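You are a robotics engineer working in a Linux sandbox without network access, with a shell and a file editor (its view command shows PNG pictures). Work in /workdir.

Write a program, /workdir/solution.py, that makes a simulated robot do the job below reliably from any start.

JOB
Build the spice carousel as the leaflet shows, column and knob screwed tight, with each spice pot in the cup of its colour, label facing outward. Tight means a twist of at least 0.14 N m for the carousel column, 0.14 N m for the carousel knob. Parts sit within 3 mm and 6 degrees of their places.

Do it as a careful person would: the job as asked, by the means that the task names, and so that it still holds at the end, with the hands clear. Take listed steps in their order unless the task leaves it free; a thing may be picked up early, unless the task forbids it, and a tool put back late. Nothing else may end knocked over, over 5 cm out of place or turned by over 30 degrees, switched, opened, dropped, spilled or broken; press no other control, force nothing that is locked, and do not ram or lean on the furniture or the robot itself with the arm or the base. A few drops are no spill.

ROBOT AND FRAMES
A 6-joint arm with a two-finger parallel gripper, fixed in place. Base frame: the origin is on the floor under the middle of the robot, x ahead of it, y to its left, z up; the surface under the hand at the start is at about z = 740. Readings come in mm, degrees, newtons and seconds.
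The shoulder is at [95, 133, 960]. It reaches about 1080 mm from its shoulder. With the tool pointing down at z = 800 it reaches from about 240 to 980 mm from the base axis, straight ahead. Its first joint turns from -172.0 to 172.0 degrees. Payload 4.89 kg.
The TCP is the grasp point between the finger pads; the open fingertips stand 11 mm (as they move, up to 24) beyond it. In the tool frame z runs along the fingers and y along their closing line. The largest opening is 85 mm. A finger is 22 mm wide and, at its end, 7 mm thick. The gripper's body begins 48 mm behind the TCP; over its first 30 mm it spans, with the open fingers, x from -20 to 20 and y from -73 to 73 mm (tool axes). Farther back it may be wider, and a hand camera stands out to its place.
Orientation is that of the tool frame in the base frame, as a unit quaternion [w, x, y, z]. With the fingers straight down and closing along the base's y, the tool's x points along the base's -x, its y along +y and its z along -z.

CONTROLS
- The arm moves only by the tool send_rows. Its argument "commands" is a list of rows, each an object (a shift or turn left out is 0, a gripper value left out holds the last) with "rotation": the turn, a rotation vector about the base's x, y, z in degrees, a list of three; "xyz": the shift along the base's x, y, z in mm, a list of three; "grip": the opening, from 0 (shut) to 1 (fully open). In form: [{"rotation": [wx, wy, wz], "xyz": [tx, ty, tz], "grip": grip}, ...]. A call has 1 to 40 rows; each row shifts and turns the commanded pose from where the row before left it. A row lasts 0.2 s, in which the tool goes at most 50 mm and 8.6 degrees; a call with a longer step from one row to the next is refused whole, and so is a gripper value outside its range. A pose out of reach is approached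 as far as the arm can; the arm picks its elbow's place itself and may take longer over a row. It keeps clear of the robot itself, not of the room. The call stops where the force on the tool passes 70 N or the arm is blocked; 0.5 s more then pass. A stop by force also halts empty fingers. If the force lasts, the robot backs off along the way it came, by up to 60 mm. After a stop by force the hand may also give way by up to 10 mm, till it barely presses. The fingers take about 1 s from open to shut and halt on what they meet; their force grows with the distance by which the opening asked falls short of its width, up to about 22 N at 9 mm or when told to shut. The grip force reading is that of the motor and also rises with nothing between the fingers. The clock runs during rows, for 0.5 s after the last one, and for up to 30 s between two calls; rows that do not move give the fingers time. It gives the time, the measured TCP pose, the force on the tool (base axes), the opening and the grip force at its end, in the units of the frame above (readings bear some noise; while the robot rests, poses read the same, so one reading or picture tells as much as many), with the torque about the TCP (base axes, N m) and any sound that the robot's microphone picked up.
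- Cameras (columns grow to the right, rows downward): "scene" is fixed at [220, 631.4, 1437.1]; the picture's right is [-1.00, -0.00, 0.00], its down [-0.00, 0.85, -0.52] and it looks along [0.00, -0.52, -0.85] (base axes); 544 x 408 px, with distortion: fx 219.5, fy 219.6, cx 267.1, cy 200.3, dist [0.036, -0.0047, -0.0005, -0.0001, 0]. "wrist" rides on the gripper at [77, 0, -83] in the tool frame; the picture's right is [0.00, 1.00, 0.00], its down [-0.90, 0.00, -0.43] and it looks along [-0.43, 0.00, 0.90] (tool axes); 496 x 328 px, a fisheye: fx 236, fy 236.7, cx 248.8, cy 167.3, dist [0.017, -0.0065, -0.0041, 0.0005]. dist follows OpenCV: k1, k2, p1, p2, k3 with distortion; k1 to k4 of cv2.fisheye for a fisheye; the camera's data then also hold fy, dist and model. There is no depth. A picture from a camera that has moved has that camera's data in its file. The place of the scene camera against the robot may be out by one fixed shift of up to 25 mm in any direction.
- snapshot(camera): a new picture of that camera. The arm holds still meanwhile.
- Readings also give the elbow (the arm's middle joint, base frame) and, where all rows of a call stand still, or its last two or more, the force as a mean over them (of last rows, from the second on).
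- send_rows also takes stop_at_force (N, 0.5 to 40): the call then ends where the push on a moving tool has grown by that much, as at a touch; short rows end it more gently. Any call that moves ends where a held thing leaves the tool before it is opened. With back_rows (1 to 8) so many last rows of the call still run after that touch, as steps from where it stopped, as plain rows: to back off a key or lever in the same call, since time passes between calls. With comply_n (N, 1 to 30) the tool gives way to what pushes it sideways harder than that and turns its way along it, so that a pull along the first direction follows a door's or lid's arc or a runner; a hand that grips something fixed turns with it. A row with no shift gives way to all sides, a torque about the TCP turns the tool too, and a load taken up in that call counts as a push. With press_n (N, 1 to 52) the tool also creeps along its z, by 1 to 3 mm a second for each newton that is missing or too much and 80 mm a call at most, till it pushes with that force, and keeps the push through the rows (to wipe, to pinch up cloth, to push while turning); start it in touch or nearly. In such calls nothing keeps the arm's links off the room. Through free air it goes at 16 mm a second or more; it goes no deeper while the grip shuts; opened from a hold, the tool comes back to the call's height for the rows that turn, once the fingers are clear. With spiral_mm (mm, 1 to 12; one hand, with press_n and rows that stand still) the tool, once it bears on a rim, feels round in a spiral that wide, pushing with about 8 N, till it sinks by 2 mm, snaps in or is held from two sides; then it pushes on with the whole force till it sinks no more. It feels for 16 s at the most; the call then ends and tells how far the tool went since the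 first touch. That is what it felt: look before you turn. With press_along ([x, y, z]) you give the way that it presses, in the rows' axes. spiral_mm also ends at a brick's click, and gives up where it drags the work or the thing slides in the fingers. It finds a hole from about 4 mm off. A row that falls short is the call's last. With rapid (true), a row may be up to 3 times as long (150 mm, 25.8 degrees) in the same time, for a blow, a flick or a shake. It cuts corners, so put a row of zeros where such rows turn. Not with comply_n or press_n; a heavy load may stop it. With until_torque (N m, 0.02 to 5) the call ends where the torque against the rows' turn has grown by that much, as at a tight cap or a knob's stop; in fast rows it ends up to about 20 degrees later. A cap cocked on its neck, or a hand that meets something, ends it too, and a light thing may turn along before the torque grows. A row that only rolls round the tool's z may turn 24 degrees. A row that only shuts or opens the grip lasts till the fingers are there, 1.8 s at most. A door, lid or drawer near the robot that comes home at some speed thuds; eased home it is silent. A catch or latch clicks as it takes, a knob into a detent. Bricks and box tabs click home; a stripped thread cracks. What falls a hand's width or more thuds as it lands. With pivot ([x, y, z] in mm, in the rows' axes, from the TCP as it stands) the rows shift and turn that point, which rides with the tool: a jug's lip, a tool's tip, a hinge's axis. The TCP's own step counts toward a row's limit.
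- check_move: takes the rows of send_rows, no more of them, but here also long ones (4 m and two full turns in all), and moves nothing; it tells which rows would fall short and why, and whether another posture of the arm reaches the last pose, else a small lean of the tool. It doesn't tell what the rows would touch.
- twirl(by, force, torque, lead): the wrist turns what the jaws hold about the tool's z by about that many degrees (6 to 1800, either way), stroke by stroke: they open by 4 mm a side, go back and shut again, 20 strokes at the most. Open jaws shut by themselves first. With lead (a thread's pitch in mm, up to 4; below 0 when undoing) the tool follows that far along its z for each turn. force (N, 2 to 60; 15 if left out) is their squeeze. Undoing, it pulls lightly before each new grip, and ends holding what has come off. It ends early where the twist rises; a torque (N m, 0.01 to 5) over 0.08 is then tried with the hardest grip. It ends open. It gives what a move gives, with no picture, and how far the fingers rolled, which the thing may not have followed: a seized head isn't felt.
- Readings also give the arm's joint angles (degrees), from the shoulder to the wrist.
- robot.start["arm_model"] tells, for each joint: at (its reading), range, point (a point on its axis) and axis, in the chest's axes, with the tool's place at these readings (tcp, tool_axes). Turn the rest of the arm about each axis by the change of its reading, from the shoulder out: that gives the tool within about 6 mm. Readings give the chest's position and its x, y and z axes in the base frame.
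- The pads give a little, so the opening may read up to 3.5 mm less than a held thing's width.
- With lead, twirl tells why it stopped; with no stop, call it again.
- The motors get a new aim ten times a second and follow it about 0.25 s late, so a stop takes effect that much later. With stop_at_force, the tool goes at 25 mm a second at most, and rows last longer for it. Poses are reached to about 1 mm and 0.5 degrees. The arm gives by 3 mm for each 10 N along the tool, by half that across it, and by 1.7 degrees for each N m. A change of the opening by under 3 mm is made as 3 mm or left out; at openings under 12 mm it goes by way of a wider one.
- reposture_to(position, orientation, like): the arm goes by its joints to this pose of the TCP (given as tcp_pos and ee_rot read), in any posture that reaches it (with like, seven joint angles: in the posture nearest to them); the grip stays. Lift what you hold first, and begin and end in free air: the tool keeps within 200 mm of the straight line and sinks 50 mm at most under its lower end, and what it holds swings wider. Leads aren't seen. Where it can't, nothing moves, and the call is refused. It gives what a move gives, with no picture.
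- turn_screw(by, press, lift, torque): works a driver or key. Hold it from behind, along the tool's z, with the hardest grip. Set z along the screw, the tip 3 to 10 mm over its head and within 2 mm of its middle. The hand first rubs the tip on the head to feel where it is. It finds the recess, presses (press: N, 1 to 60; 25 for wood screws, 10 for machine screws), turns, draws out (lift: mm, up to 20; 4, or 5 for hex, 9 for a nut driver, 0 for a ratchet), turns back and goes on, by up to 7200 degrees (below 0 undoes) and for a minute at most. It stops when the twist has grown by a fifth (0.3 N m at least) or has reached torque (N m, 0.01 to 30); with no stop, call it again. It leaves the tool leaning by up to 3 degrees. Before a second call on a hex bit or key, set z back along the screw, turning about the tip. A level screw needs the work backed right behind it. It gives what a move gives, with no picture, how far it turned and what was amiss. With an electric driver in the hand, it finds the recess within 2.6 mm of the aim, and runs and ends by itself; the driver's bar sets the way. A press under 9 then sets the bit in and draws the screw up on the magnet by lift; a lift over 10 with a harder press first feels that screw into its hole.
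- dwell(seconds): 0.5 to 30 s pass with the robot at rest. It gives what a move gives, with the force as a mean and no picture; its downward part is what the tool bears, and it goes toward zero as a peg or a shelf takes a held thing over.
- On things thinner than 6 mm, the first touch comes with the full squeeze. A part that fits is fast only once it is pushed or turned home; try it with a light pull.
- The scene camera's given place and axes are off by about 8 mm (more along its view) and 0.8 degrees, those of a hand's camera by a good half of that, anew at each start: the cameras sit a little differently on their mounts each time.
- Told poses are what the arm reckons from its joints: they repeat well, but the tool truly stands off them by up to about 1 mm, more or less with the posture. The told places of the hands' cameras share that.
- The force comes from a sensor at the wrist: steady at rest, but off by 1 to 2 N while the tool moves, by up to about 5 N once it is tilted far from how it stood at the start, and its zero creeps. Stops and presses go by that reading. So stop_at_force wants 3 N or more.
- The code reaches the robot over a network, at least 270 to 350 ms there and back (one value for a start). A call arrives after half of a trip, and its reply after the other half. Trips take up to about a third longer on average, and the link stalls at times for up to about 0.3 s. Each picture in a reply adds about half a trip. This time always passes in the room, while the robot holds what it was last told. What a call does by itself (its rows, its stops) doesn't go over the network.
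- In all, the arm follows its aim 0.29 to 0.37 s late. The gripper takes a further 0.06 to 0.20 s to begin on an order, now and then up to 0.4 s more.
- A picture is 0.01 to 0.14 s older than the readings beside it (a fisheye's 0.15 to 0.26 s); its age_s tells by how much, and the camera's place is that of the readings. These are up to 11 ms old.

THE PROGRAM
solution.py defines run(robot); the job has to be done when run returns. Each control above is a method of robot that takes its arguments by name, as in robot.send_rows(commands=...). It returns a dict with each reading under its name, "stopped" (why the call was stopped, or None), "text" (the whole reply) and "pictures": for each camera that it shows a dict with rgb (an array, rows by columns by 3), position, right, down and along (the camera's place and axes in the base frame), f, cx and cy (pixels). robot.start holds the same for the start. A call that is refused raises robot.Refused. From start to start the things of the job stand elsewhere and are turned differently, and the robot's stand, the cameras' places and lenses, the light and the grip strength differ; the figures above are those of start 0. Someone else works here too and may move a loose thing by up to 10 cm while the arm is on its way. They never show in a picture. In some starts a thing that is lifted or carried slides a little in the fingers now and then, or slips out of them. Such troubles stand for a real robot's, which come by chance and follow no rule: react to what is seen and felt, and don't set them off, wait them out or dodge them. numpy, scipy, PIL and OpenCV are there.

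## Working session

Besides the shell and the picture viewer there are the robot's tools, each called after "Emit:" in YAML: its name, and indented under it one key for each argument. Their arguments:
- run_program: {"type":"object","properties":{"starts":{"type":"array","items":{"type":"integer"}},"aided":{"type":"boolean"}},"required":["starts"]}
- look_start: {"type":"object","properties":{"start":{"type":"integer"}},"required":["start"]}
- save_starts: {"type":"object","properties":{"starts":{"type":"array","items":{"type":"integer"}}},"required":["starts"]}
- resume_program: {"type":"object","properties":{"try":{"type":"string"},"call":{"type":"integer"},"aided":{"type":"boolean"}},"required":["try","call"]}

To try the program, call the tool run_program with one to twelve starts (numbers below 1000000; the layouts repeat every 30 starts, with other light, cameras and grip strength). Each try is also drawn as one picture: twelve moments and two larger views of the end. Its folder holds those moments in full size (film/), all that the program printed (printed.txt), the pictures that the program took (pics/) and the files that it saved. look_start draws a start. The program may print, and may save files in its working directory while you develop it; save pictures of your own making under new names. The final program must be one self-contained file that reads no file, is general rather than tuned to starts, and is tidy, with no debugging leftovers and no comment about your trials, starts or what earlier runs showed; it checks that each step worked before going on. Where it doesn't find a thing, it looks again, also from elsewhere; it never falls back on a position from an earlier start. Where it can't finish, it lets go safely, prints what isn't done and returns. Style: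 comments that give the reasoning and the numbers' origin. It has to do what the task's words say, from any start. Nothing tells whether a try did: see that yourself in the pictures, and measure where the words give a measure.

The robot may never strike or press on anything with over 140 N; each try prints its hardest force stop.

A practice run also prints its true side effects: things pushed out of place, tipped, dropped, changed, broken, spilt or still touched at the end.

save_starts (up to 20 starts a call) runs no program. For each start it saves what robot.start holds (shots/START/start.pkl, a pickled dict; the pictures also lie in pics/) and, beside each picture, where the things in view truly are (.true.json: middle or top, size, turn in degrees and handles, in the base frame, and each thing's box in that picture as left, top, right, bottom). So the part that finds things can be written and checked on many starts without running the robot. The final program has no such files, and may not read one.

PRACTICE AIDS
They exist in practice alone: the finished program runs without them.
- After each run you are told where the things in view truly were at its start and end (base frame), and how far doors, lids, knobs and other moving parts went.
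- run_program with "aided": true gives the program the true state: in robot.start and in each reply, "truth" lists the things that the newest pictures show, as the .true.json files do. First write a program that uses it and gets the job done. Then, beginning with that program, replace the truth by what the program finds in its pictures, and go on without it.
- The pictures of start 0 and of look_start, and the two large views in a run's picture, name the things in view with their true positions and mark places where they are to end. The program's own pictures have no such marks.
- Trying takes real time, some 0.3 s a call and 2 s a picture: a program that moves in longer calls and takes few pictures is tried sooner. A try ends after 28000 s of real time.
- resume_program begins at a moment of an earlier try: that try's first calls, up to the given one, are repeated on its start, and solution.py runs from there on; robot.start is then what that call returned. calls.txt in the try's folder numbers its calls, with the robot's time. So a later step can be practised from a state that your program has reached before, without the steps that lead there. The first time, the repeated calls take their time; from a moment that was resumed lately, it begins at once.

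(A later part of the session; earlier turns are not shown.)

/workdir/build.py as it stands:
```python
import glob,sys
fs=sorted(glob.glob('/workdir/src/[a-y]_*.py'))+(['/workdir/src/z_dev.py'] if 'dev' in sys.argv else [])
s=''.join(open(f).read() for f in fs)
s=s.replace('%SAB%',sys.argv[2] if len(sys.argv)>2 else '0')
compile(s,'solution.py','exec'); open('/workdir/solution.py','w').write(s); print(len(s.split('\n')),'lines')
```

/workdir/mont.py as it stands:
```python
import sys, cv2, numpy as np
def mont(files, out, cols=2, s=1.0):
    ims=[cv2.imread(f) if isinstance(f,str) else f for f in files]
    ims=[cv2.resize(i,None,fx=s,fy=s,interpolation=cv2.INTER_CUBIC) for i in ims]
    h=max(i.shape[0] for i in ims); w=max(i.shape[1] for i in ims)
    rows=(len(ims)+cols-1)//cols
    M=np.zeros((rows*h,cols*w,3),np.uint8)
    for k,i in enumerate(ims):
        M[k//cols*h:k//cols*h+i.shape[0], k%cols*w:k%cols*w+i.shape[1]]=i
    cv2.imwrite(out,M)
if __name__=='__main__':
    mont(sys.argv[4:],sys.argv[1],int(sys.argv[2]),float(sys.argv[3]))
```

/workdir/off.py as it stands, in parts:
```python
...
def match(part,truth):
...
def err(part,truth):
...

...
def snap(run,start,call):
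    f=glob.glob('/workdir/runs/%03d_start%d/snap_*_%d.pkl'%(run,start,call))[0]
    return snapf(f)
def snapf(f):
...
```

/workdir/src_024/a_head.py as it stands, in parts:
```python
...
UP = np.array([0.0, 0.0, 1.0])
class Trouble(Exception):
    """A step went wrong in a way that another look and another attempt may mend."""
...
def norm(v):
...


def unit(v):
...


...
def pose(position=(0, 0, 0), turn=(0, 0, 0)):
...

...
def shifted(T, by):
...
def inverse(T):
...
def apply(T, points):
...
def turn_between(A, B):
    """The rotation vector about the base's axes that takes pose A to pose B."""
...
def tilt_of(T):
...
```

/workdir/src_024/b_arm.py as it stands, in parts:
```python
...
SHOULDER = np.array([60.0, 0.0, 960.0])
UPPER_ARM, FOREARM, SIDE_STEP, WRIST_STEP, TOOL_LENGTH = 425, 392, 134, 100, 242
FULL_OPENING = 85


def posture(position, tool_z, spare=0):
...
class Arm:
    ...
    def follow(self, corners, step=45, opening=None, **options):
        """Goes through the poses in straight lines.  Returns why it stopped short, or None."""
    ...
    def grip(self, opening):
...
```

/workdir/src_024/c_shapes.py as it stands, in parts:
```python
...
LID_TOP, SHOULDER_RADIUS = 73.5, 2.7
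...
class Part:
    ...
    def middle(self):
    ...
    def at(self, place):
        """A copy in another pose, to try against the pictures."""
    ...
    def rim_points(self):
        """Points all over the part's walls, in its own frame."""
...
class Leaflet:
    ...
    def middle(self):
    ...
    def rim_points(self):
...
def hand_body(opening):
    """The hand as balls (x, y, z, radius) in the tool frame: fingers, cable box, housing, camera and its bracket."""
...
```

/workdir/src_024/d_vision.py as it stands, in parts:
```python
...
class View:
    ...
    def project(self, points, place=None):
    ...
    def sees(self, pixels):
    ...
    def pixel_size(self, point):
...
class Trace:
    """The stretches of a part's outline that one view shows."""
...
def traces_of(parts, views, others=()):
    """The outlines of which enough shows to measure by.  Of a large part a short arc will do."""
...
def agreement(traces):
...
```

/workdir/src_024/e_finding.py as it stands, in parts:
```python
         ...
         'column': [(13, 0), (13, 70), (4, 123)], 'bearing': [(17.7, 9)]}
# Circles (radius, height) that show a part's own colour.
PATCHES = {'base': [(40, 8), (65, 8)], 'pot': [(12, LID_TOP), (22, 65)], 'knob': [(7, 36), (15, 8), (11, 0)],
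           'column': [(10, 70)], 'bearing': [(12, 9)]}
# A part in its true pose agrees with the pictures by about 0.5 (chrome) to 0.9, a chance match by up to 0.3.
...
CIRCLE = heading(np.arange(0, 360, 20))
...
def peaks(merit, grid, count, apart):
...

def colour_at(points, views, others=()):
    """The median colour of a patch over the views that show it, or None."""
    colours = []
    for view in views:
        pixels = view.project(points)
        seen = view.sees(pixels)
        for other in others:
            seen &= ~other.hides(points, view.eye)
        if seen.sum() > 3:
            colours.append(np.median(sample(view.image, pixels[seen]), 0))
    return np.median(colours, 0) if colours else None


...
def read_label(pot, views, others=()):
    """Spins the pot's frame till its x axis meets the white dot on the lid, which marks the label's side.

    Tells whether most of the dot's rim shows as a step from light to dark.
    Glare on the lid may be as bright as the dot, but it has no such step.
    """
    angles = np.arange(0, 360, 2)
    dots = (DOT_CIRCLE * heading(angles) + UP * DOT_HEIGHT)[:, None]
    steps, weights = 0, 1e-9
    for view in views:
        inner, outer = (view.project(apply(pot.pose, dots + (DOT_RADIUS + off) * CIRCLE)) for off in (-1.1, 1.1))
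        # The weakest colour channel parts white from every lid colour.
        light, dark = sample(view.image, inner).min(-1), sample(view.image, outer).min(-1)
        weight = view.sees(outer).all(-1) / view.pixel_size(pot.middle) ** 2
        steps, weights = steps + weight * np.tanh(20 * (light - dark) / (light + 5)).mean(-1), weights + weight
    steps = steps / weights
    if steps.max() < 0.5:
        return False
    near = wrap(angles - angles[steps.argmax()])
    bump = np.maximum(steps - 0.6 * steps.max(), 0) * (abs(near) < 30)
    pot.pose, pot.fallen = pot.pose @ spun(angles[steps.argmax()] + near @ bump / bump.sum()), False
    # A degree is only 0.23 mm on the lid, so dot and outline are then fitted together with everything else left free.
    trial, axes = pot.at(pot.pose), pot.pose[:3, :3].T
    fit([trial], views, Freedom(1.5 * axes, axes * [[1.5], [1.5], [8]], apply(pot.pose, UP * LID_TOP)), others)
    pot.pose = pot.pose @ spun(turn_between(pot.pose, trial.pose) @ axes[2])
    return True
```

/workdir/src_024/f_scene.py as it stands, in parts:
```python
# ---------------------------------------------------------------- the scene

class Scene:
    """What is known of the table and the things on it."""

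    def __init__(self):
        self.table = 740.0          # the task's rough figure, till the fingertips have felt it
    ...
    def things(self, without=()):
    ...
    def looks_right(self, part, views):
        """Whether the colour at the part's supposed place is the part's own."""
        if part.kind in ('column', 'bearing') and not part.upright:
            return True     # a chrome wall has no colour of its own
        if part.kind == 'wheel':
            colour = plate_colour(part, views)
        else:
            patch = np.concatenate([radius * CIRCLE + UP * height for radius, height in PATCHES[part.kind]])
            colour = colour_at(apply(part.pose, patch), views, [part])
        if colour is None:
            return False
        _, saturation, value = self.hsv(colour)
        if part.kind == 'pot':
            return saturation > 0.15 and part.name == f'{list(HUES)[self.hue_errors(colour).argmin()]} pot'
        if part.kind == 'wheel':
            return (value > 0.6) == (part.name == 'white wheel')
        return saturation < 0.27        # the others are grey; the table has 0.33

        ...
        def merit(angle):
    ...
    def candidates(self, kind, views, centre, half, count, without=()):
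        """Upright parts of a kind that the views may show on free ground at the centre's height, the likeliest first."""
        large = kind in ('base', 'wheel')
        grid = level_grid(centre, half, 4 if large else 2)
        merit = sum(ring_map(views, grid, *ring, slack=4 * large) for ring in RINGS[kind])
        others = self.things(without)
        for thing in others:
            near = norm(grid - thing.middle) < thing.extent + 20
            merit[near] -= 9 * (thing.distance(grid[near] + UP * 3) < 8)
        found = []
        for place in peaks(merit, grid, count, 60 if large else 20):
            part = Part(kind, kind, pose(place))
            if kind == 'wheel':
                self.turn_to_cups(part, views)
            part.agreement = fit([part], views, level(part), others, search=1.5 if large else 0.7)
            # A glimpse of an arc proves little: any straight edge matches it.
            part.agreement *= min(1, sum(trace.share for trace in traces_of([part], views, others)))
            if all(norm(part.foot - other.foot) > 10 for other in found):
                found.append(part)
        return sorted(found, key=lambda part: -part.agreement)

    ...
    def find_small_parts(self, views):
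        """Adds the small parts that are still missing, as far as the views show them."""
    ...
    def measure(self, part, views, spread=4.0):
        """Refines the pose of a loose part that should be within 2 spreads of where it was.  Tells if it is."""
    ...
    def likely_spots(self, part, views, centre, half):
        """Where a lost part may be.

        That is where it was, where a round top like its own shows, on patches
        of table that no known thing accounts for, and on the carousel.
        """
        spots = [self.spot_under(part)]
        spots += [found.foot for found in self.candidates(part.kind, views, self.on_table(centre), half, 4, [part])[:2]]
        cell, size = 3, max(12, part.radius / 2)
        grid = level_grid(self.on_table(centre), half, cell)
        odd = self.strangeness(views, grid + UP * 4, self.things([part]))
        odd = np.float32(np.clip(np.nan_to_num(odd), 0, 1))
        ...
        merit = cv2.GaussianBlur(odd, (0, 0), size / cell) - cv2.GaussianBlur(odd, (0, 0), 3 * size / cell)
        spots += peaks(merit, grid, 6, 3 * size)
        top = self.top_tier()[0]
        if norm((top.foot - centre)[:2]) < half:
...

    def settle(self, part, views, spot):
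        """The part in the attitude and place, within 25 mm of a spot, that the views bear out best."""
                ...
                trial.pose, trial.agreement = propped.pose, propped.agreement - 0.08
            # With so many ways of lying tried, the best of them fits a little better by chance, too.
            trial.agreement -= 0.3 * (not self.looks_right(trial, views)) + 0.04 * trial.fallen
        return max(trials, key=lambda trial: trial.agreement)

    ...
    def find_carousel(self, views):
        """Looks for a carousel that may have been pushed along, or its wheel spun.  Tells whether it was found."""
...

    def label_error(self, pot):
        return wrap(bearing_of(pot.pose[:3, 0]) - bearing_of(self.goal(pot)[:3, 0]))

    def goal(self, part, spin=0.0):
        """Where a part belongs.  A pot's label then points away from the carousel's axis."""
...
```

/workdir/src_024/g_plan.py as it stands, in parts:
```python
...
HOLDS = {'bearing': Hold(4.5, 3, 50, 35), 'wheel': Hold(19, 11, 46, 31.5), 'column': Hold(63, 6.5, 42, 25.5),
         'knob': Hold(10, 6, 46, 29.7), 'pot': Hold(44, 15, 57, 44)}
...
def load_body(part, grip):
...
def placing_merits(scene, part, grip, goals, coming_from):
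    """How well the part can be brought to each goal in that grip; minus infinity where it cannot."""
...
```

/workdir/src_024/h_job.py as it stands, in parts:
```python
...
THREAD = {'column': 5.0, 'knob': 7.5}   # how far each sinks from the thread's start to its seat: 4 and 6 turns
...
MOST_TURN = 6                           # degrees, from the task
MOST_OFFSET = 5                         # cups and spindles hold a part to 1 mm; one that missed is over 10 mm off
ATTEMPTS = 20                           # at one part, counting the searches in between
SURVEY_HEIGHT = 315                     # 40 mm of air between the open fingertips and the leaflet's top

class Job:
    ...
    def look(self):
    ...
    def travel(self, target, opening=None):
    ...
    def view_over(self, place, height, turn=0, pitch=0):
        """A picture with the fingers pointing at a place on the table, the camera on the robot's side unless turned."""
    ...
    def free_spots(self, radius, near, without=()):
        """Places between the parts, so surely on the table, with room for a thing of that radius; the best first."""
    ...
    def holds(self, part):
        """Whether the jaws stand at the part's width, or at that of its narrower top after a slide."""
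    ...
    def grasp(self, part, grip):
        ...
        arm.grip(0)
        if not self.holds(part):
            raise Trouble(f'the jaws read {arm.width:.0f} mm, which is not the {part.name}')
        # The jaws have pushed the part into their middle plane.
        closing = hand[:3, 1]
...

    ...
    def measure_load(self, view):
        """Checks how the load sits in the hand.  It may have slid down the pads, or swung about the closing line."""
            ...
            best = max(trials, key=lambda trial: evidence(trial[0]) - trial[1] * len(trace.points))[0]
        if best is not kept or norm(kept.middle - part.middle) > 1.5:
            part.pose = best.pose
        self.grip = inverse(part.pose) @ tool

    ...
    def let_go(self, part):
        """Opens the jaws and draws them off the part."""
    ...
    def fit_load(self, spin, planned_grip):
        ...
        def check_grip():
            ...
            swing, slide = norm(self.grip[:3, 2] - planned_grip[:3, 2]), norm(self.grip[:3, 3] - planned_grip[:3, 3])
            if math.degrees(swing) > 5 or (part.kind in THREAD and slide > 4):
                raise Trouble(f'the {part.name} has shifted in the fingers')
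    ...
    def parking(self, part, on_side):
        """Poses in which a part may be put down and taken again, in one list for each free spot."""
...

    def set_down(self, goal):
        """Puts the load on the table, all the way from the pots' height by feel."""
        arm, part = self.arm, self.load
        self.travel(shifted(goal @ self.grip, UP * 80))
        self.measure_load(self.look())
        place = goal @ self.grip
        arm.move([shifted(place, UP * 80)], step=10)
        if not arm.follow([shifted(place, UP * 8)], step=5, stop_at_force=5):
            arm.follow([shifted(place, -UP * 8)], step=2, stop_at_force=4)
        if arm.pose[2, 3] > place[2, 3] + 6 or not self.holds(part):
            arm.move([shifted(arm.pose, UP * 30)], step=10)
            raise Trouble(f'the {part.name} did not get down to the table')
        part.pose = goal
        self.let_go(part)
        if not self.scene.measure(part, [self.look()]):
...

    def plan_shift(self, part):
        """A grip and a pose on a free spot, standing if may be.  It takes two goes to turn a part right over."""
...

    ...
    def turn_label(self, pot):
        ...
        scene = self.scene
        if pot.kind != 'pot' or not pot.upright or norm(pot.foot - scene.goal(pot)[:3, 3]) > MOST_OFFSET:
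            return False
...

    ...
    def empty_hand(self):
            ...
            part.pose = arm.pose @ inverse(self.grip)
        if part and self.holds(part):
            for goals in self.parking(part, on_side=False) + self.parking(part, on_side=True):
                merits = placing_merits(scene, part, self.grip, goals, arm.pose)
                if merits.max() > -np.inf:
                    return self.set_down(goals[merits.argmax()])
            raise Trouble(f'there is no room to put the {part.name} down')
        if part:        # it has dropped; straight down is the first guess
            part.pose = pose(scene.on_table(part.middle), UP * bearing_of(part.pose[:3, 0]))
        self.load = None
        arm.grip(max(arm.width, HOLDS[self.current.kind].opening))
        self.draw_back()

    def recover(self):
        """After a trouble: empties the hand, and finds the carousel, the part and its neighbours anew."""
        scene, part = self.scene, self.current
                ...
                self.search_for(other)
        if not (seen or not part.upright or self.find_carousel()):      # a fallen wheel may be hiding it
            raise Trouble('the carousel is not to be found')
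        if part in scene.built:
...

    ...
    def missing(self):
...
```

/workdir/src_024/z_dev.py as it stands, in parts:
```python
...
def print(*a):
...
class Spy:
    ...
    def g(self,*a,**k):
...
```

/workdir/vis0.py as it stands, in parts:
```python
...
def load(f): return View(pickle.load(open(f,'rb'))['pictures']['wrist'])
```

View /workdir/o.png

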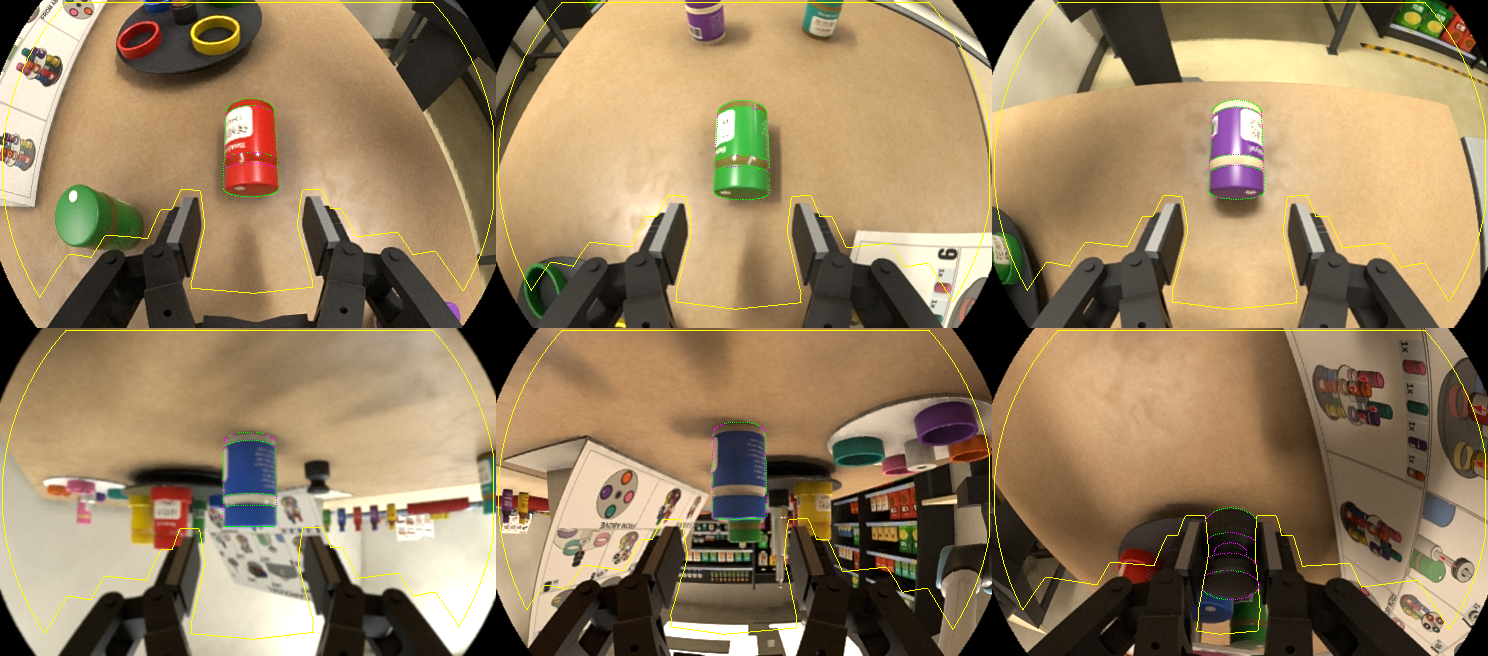

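```bash
cd /workdir && python3 - <<'EOF'
def sub(f,a,b):
    s=open(f).read(); assert s.count(a)==1,(f,a,s.count(a)); open(f,'w').write(s.replace(a,b))
def between(f,a,b,new):
    s=open(f).read(); assert s.count(a)==1,(a,s.count(a)); i=s.index(a); j=s.index(b,i); open(f,'w').write(s[:i]+new+s[j:])
# colour only from faces that are seen squarely
sub('src/e_finding.py','''# Circles (radius, height) that show a part's own colour.
PATCHES = {'base': [(40, 8), (65, 8)], 'pot': [(12, LID_TOP), (22, 65)], 'knob': [(7, 36), (15, 8), (11, 0)],
           'column': [(10, 70)], 'bearing': [(12, 9)]}''','''# Circles (radius, height, facing) that show a part's own colour.  They face up (1), outward (0) or down (-1).
PATCHES = {'base': [(40, 8, 1), (65, 8, 1)], 'pot': [(12, LID_TOP, 1), (22, 62, 0), (22, 67, 0), (22, 14, 0)],
           'knob': [(7, 36, 1), (15, 8, 0), (11, 0, -1)], 'column': [(10, 70, 1)], 'bearing': [(12, 9, 1)]}''')
sub('src/e_finding.py','''def colour_at(points, views, others=()):
    """The median colour of a patch over the views that show it, or None."""
    colours = []
    for view in views:
        pixels = view.project(points)
        seen = view.sees(pixels)
''','''def colour_at(points, views, others=(), normals=UP):
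    """The median colour of a patch over the views that show it, or None."""
    colours = []
    for view in views:
        pixels = view.project(points)
        # At a grazing angle a glossy face mirrors the table.
        seen = view.sees(pixels) & ((unit(view.eye - points) * normals).sum(1) > 0.35)
''')
sub('src/f_scene.py','''            patch = np.concatenate([radius * CIRCLE + UP * height for radius, height in PATCHES[part.kind]])
            colour = colour_at(apply(part.pose, patch), views, [part])
''','''            rings = PATCHES[part.kind]
            patch = np.concatenate([radius * CIRCLE + UP * height for radius, height, _ in rings])
            normals = np.concatenate([(facing == 0) * CIRCLE + UP * facing for _, _, facing in rings])
            colour = colour_at(apply(part.pose, patch), views, [part], normals @ part.pose[:3, :3].T)
''')
sub('src/e_finding.py','''        weight = view.sees(outer).all(-1) / view.pixel_size(pot.middle) ** 2
''','''        from_above = unit(apply(inverse(pot.pose), view.eye) - UP * LID_TOP)[2] > 0.3
        weight = from_above * view.sees(outer).all(-1) / view.pixel_size(pot.middle) ** 2
''')
# reach limits and ranking
sub('src/b_arm.py','FULL_OPENING = 85\n','''FULL_OPENING = 85
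REACH = 1050        # on the table, from the shoulder: the task's 980 mm, and a little more with the fingers leaning
''')
sub('src/f_scene.py','''        others = self.things(without)
        for thing in others:
            near = norm(grid - thing.middle)''','''        merit[norm((grid - SHOULDER)[..., :2]) > REACH] = -9
        others = self.things(without)
        for thing in others:
            near = norm(grid - thing.middle)''')
sub('src/f_scene.py','''        spots += peaks(merit, grid, 6, 3 * size)
''','''        spots += peaks(merit * (norm((grid - SHOULDER)[..., :2]) < REACH), grid, 6, 3 * size)
''')
sub('src/f_scene.py','''            # With so many ways of lying tried, the best of them fits a little better by chance, too.
            trial.agreement -= 0.3 * (not self.looks_right(trial, views)) + 0.04 * trial.fallen
''','''            # Chance helps a short outline more than a long one, and the best of so many ways of lying most.
            length = 1 + sum(len(trace.points) for trace in traces_of([trial], views, others))
            trial.agreement -= (0.3 + trial.fallen) / math.sqrt(length) + 0.3 * (not self.looks_right(trial, views))
''')
between('src/h_job.py','    def set_down','    def plan_shift','''    def set_down(self, goal):
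        """Puts the load on the table, all the way from the pots' height by feel, and looks how it rests."""
        arm, part = self.arm, self.load
        self.travel(shifted(goal @ self.grip, UP * 80))
        self.measure_load(self.look())
        place = shifted(arm.aim, goal[:3, 3] - part.foot)
        if not arm.follow([shifted(place, UP * 10)], step=5, stop_at_force=5):
            arm.follow([shifted(place, -UP * 30)], step=2, stop_at_force=4)
        part.pose = goal
        self.let_go(part)
        if not self.scene.measure(part, [self.view_over(part.middle, 130 + part.extent)]):
            raise Trouble(f'the {part.name} does not rest where it was put')

''')
between('src/h_job.py','''        if part and self.holds(part):
            for goals''','        if part:        # it has dropped','''        if part and self.holds(part):
            # If it hangs too far askew to be stood or laid, it is let down as it hangs and left to settle.
            hanging = part.pose @ inverse(arm.pose) @ arm.aim
            lowest = min(apply(hanging, part.rim_points())[:, 2].min(),
                         apply(arm.aim, hand_body(HOLDS[part.kind].opening)[:, :3])[:, 2].min() - 2)
            hanging = shifted(hanging, -np.array([*part.middle[:2], lowest]))
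            askew = [[pose(spot, UP * angle) @ hanging for angle in range(0, 360, 45)]
                     for spot in self.free_spots(part.extent, part.middle, [part])]
            for goals in self.parking(part, on_side=False) + self.parking(part, on_side=True) + askew:
                merits = placing_merits(scene, part, self.grip, goals, arm.pose)
                if merits.max() > -np.inf:
                    return self.set_down(goals[merits.argmax()])
            raise Trouble(f'there is no room to put the {part.name} down')
''')
sub('src/h_job.py','''            hanging = part.pose @ inverse(arm.pose) @ arm.aim
            lowest = min(apply(hanging, part.rim_points())[:, 2].min(),
                         apply(arm.aim, hand_body(HOLDS[part.kind].opening)[:, :3])[:, 2].min() - 2)
            hanging = shifted(hanging, -np.array([*part.middle[:2], lowest]))
''','''            body = np.concatenate([hand_body(HOLDS[part.kind].opening), load_body(part, self.grip)])
            lowest = (apply(arm.pose, body[:, :3])[:, 2] - body[:, 3]).min()
            hanging = shifted(part.pose, -np.array([*part.middle[:2], lowest - 2]))
''')
sub('src/h_job.py','''        if not (seen or not part.upright or self.find_carousel()):      # a fallen wheel may be hiding it
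''','''        if part is self.missing()[0] and part.kind not in THREAD and scene.at_goal(part):
            scene.built.append(part)        # it has dropped into its place
        if not (seen or part.kind == 'wheel' or self.find_carousel()):      # a fallen wheel may be hiding it
''')
sub('src/h_job.py',"        if part is self.missing()[0] and","        if [part] == self.missing()[:1] and")
sub('src/h_job.py',"if pot.kind != 'pot' or not pot.upright or norm(pot.foot - scene.goal(pot)[:3, 3]) > MOST_OFFSET:","if pot.kind != 'pot' or not scene.at_goal(pot):")
sub('src/f_scene.py','''    def label_error(self, pot):''','''    def at_goal(self, part):
        return part.upright and norm(part.foot - self.goal(part)[:3, 3]) < MOST_OFFSET

    def label_error(self, pot):''')
sub('src/h_job.py',"MOST_OFFSET = 5                         # cups and spindles hold a part to 1 mm; one that missed is over 10 mm off\n","")
sub('src/f_scene.py','''# ---------------------------------------------------------------- the scene

''','''# ---------------------------------------------------------------- the scene

MOST_OFFSET = 5     # cups and spindles hold a part to 1 mm; one that has missed them is over 10 mm off


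''')
EOF
cat > t2.py <<'EOF'
from off import *
class J(Job):
    def __init__(s,v):
        s.load=v.load; s.grip=v.grip; s.arm=type('A',(),{'width':v.r['width']})
import collections; st=collections.defaultdict(list)
fs=sorted(glob.glob('/workdir/runs/02[0-4]_*/snap_*.pkl'))[int(sys.argv[1])::2]
for f in fs:
    r=pickle.load(open(f,'rb'))
    if not r['state']['load']: continue
    v=snapf(f); p=v.load; j=J(v)
    if not j.holds(p): continue
    t=match(p,v.truth)
    if not t: continue
    k=p.at(v.tool@inverse(v.grip)); a0=agreement([Trace(k,v)]); g=v.grip.copy(); j.measure_load(v); a1=agreement([Trace(p,v)])
    e0,e1=(norm(q.middle-t['centre']) for q in (k,p)); sw=norm(turn_between(g,j.grip)); sl=norm(k.middle-p.middle)
    st[p.kind].append(a1)
    if sw>3 or e1>3.5 or sl>3: print(f.split('runs/')[1][:-4].replace('_start','/').replace('snap_',''),p.kind,'a %.2f->%.2f err %.1f->%.1f swing %.0f tilt %.0f->%.0f true %.0f'%(a0,a1,e0,e1,sw,tilt_of(k.pose),tilt_of(p.pose),t['tilt']),flush=True)
for k,a in st.items(): print(k,len(a),np.percentile(a,[0,2,10,50]).round(2))
EOF
(timeout 550 python3 t2.py 0 > mc1.txt 2>&1 &) ; timeout 550 python3 t2.py 1 > mc2.txt 2>&1; sleep 15; cat mc1.txt mc2.txt | sort
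```

```text
020/53/041_148 bearing a 0.84->0.84 err 189.2->189.2 swing 0 tilt 0->0 true 0
020/53/059_236 pot a 0.25->0.55 err 28.0->29.1 swing 1 tilt 0->1 true 69
020/53/060_239 pot a 0.21->0.68 err 28.7->7.2 swing 48 tilt 0->48 true 67
020/53/061_245 pot a 0.33->0.67 err 20.9->7.2 swing 24 tilt 0->24 true 44
020/54/041_148 bearing a 0.83->0.83 err 188.9->188.9 swing 0 tilt 0->0 true 0
021/54/031_92 pot a 0.34->0.76 err 4.5->1.4 swing 1 tilt 0->1 true 0
021/55/038_118 pot a 0.52->0.52 err 3.7->3.7 swing 0 tilt 0->0 true 0
021/56/030_89 pot a 0.26->0.86 err 32.2->1.1 swing 2 tilt 0->3 true 2
021/56/031_91 pot a 0.39->0.73 err 5.0->1.8 swing 0 tilt 0->0 true 1
021/56/059_180 bearing a 0.88->0.88 err 213.1->213.1 swing 0 tilt 0->0 true 0
021/56/062_192 wheel a 0.57->0.80 err 1.1->1.1 swing 3 tilt 0->0 true 0
021/56/087_286 pot a 0.36->0.80 err 35.6->2.2 swing 1 tilt 0->1 true 0
021/56/088_288 pot a 0.56->0.78 err 3.1->3.2 swing 1 tilt 0->0 true 1
021/58/049_157 bearing a 0.87->0.87 err 214.2->214.2 swing 0 tilt 0->0 true 0
021/58/069_233 pot a 0.86->0.86 err 5.0->5.0 swing 0 tilt 0->0 true 1
022/59/058_184 bearing a 0.86->0.86 err 213.3->213.3 swing 0 tilt 0->0 true 0
022/60/054_172 pot a 0.97->0.97 err 5.2->5.2 swing 0 tilt 0->0 true 10
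022/60/067_213 bearing a 0.80->0.80 err 214.4->214.4 swing 0 tilt 0->0 true 0
022/61/053_168 bearing a 0.80->0.80 err 213.7->213.7 swing 0 tilt 0->0 true 0
022/62/049_156 bearing a 0.81->0.81 err 213.0->213.0 swing 0 tilt 0->0 true 0
022/63/053_166 bearing a 0.84->0.84 err 213.3->213.3 swing 0 tilt 0->0 true 0
022/64/049_159 bearing a 0.80->0.80 err 214.0->214.0 swing 0 tilt 0->0 true 0
022/65/060_187 pot a 0.56->0.86 err 7.1->1.7 swing 0 tilt 0->0 true 0
022/65/066_206 bearing a 0.87->0.87 err 214.2->214.2 swing 0 tilt 0->0 true 0
022/66/049_152 bearing a 0.85->0.85 err 213.7->213.7 swing 0 tilt 0->0 true 0
022/66/083_262 pot a 0.74->0.74 err 3.7->3.7 swing 0 tilt 0->0 true 6
023/67/049_154 bearing a 0.82->0.82 err 213.6->213.6 swing 0 tilt 0->0 true 0
023/68/049_158 bearing a 0.81->0.81 err 212.8->212.8 swing 0 tilt 0->0 true 0
023/69/019_46 bearing a 0.83->0.83 err 174.7->174.7 swing 0 tilt 0->0 true 0
023/69/051_162 bearing a 0.71->0.71 err 213.5->213.5 swing 0 tilt 0->0 true 0
023/70/049_155 bearing a 0.78->0.78 err 212.6->212.6 swing 0 tilt 0->0 true 0
023/71/056_174 bearing a 0.81->0.81 err 213.5->213.5 swing 0 tilt 0->0 true 0
023/71/068_219 knob a 0.45->0.55 err 1.1->3.8 swing 1 tilt 0->1 true 0
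023/72/051_163 bearing a 0.71->0.71 err 213.3->213.3 swing 0 tilt 0->0 true 0
023/72/075_254 pot a 0.36->0.68 err 4.2->0.3 swing 0 tilt 0->0 true 0
023/73/056_175 bearing a 0.87->0.87 err 213.5->213.5 swing 0 tilt 0->0 true 0
023/73/060_190 wheel a 0.60->0.80 err 0.8->0.5 swing 3 tilt 0->0 true 0
023/74/049_154 bearing a 0.70->0.70 err 213.7->213.7 swing 0 tilt 0->0 true 0
023/75/051_164 bearing a 0.83->0.83 err 213.1->213.1 swing 0 tilt 0->0 true 0
023/76/056_172 bearing a 0.85->0.85 err 213.0->213.0 swing 0 tilt 0->0 true 0
024/77/049_157 bearing a 0.81->0.81 err 212.7->212.7 swing 0 tilt 0->0 true 0
024/78/119_361 bearing a 0.86->0.86 err 214.1->214.1 swing 0 tilt 0->0 true 0
```

```bash
cd /workdir && cat > t.py <<'EOF'
from off import *
class J(Job):
    def __init__(s,v):
        s.load=v.load; s.grip=v.grip; s.arm=type('A',(),{'width':v.r['width']})
def one(f):
    v=snapf(f); p=v.load; j=J(v); t=match(p,v.truth)
    if not j.holds(p) or not t: return
    k=p.at(v.tool@inverse(v.grip)); a0=agreement([Trace(k,v)]); g=v.grip.copy(); t0=time.time(); j.measure_load(v); a1=agreement([Trace(p,v)])
    e0,e1=(norm(q.middle-t['centre']) for q in (k,p)); sw=norm(turn_between(g,j.grip))
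    return '%s %s a %.2f->%.2f err %.1f->%.1f swing %.0f %.1fs'%(f.split('runs/')[1][:-4].replace('_start','/').replace('snap_',''),p.kind,a0,a1,e0,e1,sw,time.time()-t0),a0,norm(k.middle-p.middle)+sw
for a in ((24,83,349),(24,78,162),(24,78,256),(24,80,335),(24,80,346)): print(one(glob.glob('/workdir/runs/%03d_start%d/snap_*_%d.pkl'%a)[0])[0])
import collections; A=collections.defaultdict(list)
for f in sorted(glob.glob('/workdir/runs/02[2-4]_*/snap_*.pkl')):
    r=pickle.load(open(f,'rb'))
    if r['state']['load'] and r['state']['load']['kind'] in('knob','column'):
        o=one(f)
        if o:
            A[r['state']['load']['kind']].append(o[1])
            if o[2]>.1: print(o[0])
for k,a in A.items(): print(k,len(a),np.percentile(a,[0,10,50,90]).round(2))
EOF
timeout 500 python3 t.py
```

```text
024/83/109_349 knob a 0.21->0.54 err 1.3->7.5 swing 47 2.1s
024/78/059_162 column a 0.40->0.60 err 1.9->1.1 swing 1 2.4s
024/78/088_256 pot a -0.01->0.87 err 6.1->5.2 swing 5 3.6s
024/80/104_335 pot a 0.18->0.80 err 37.4->8.5 swing 3 3.1s
024/80/106_346 pot a 0.47->0.79 err 12.2->7.6 swing 3 3.0s
023/69/058_189 knob a 0.51->0.56 err 0.3->1.7 swing 0 2.5s
023/71/068_219 knob a 0.45->0.55 err 1.1->3.8 swing 1 2.5s
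024/78/059_162 column a 0.40->0.60 err 1.9->1.1 swing 1 2.8s
024/83/109_349 knob a 0.21->0.54 err 1.3->7.5 swing 47 2.0s
column 59 [0.31 0.39 0.48 0.58]
knob 62 [0.21 0.35 0.45 0.55]
```

```bash
cd /workdir && python3 - <<'EOF'
def sub(f,a,b):
    s=open(f).read(); assert s.count(a)==1,(f,a,s.count(a)); open(f,'w').write(s.replace(a,b))
sub('src/h_job.py','''        if best is not kept or norm(kept.middle - part.middle) > 1.5:
            part.pose = best.pose
''','''        # Black and chrome parts show so few edges between the black fingers that a wrong pose may agree by 0.55.
        if agreement([Trace(best, view)]) > 0.62 and (best is not kept or norm(kept.middle - part.middle) > 1.5):
            part.pose = best.pose
''')
sub('src/h_job.py','''        if not self.holds(part):
            raise Trouble(f'the {part.name} has slipped out')
        x, y, z''','''        if self.arm.width < EMPTY:
            raise Trouble(f'the {part.name} has slipped out')
        x, y, z''')
sub('src/h_job.py',"if math.degrees(swing) > 5 or (part.kind in THREAD and slide > 4):","if not self.holds(part) or math.degrees(swing) > 5 or (part.kind in THREAD and slide > 4):")
sub('src/h_job.py','''        if part:
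            part.pose = arm.pose @ inverse(self.grip)
        if part and self.holds(part):
''','''        if part:
            arm.grip(0)     # a stop halts the fingers, and only shut ones tell whether they still have it
            part.pose = arm.pose @ inverse(self.grip)
        if part and arm.width > EMPTY:
''')
sub('src/h_job.py',"SURVEY_HEIGHT = 315 ","EMPTY = 4                               # jaws that read less hold nothing: the thinnest part is an 8 mm stud\nSURVEY_HEIGHT = 315 ")
EOF
cat > t2.py <<'EOF'
from off import *
def chk(run,st,call,name):
    v=snap(run,st,call); sc=v.scene; p=sc.parts[name]; print(st,call,name,sc.measure(p,[v]),err(p,v.truth))
chk(24,78,229,'red pot'); chk(24,81,198,'green pot'); chk(24,81,431,'purple pot'); chk(24,80,382,'blue pot'); chk(24,83,273,'blue pot')
fs=[f for f in sorted(glob.glob('/workdir/runs/024_start78/snap_*.pkl')) if 46<int(f.split('_')[-1][:-4])<=55]; V=[snapf(f) for f in fs][-2:]
sc=V[-1].scene; p=sc.parts['first bearing']; print([(round(g.agreement,2),round(tilt_of(g.pose)),err(g,V[-1].truth)) for g in (sc.settle(p,V,s) for s in sc.likely_spots(p,V,p.middle,230))])
# survey regression with the new colour test
import collections
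for d in sorted(glob.glob('/workdir/runs/02[34]_*')):
    fs=sorted(glob.glob(d+'/snap_*.pkl'))[:16]; V=[snapf(f) for f in fs]; sc=V[14].scene; cam=V[14].camera
    for v in V: v.camera=cam
    sc.parts={k:p for k,p in sc.parts.items() if p.kind in('base','wheel')}
    miss=sc.find_small_parts(V[7:15]+V[3:7]); T=[t for v in V for t in v.truth]
    print(d[-11:],miss,[(p.name,err(p,T),round(p.agreement,2)) for p in sc.parts.values() if float(err(p,T).split('/')[0])>3])
EOF
timeout 560 python3 t2.py
```

```text
78 229 red pot True 1.0/179
81 198 green pot True 1.0/-180
81 431 purple pot True 0.5/-180
80 382 blue pot False 1.7/79
83 273 blue pot False 0.6/88
[(0.75, 0, '0.7'), (0.75, 0, '0.7'), (0.21, 90, '173.3'), (0.75, 0, '0.7'), (0.28, 77, '225.9'), (0.47, 90, '200.7'), (0.2, 90, '185.8'), (0.24, 90, '145.4'), (0.5, 107, '78.4')]
023_start67 [] []
023_start68 [] []
023_start69 [] []
023_start70 ['purple pot'] []
023_start71 [] []
023_start72 [] []
023_start73 [] []
023_start74 [] []
023_start75 [] []
023_start76 [] []
024_start77 [] []
024_start78 [] []
024_start79 [] []
024_start80 [] []
024_start81 [] []
024_start82 [] []
024_start83 [] []
024_start84 [] []
```

```bash
cd /workdir && grep -h "survey" runs/023_start7[01]/log.txt | cut -c1-60; python3 build.py && python3 -c "
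import ast;ast.parse(open('solution.py').read())" && grep -c DEV solution.py; rm -rf src_025; cp -r src src_025
```

```text
[37 90] survey  ->   table 739.8 cal [ 2.5 -1.5  5.9] cpu 18
[36 86] survey  ->   table 740.3 cal [-1.6 -0.7 -1.1] cpu 18
1879 lines
0
```

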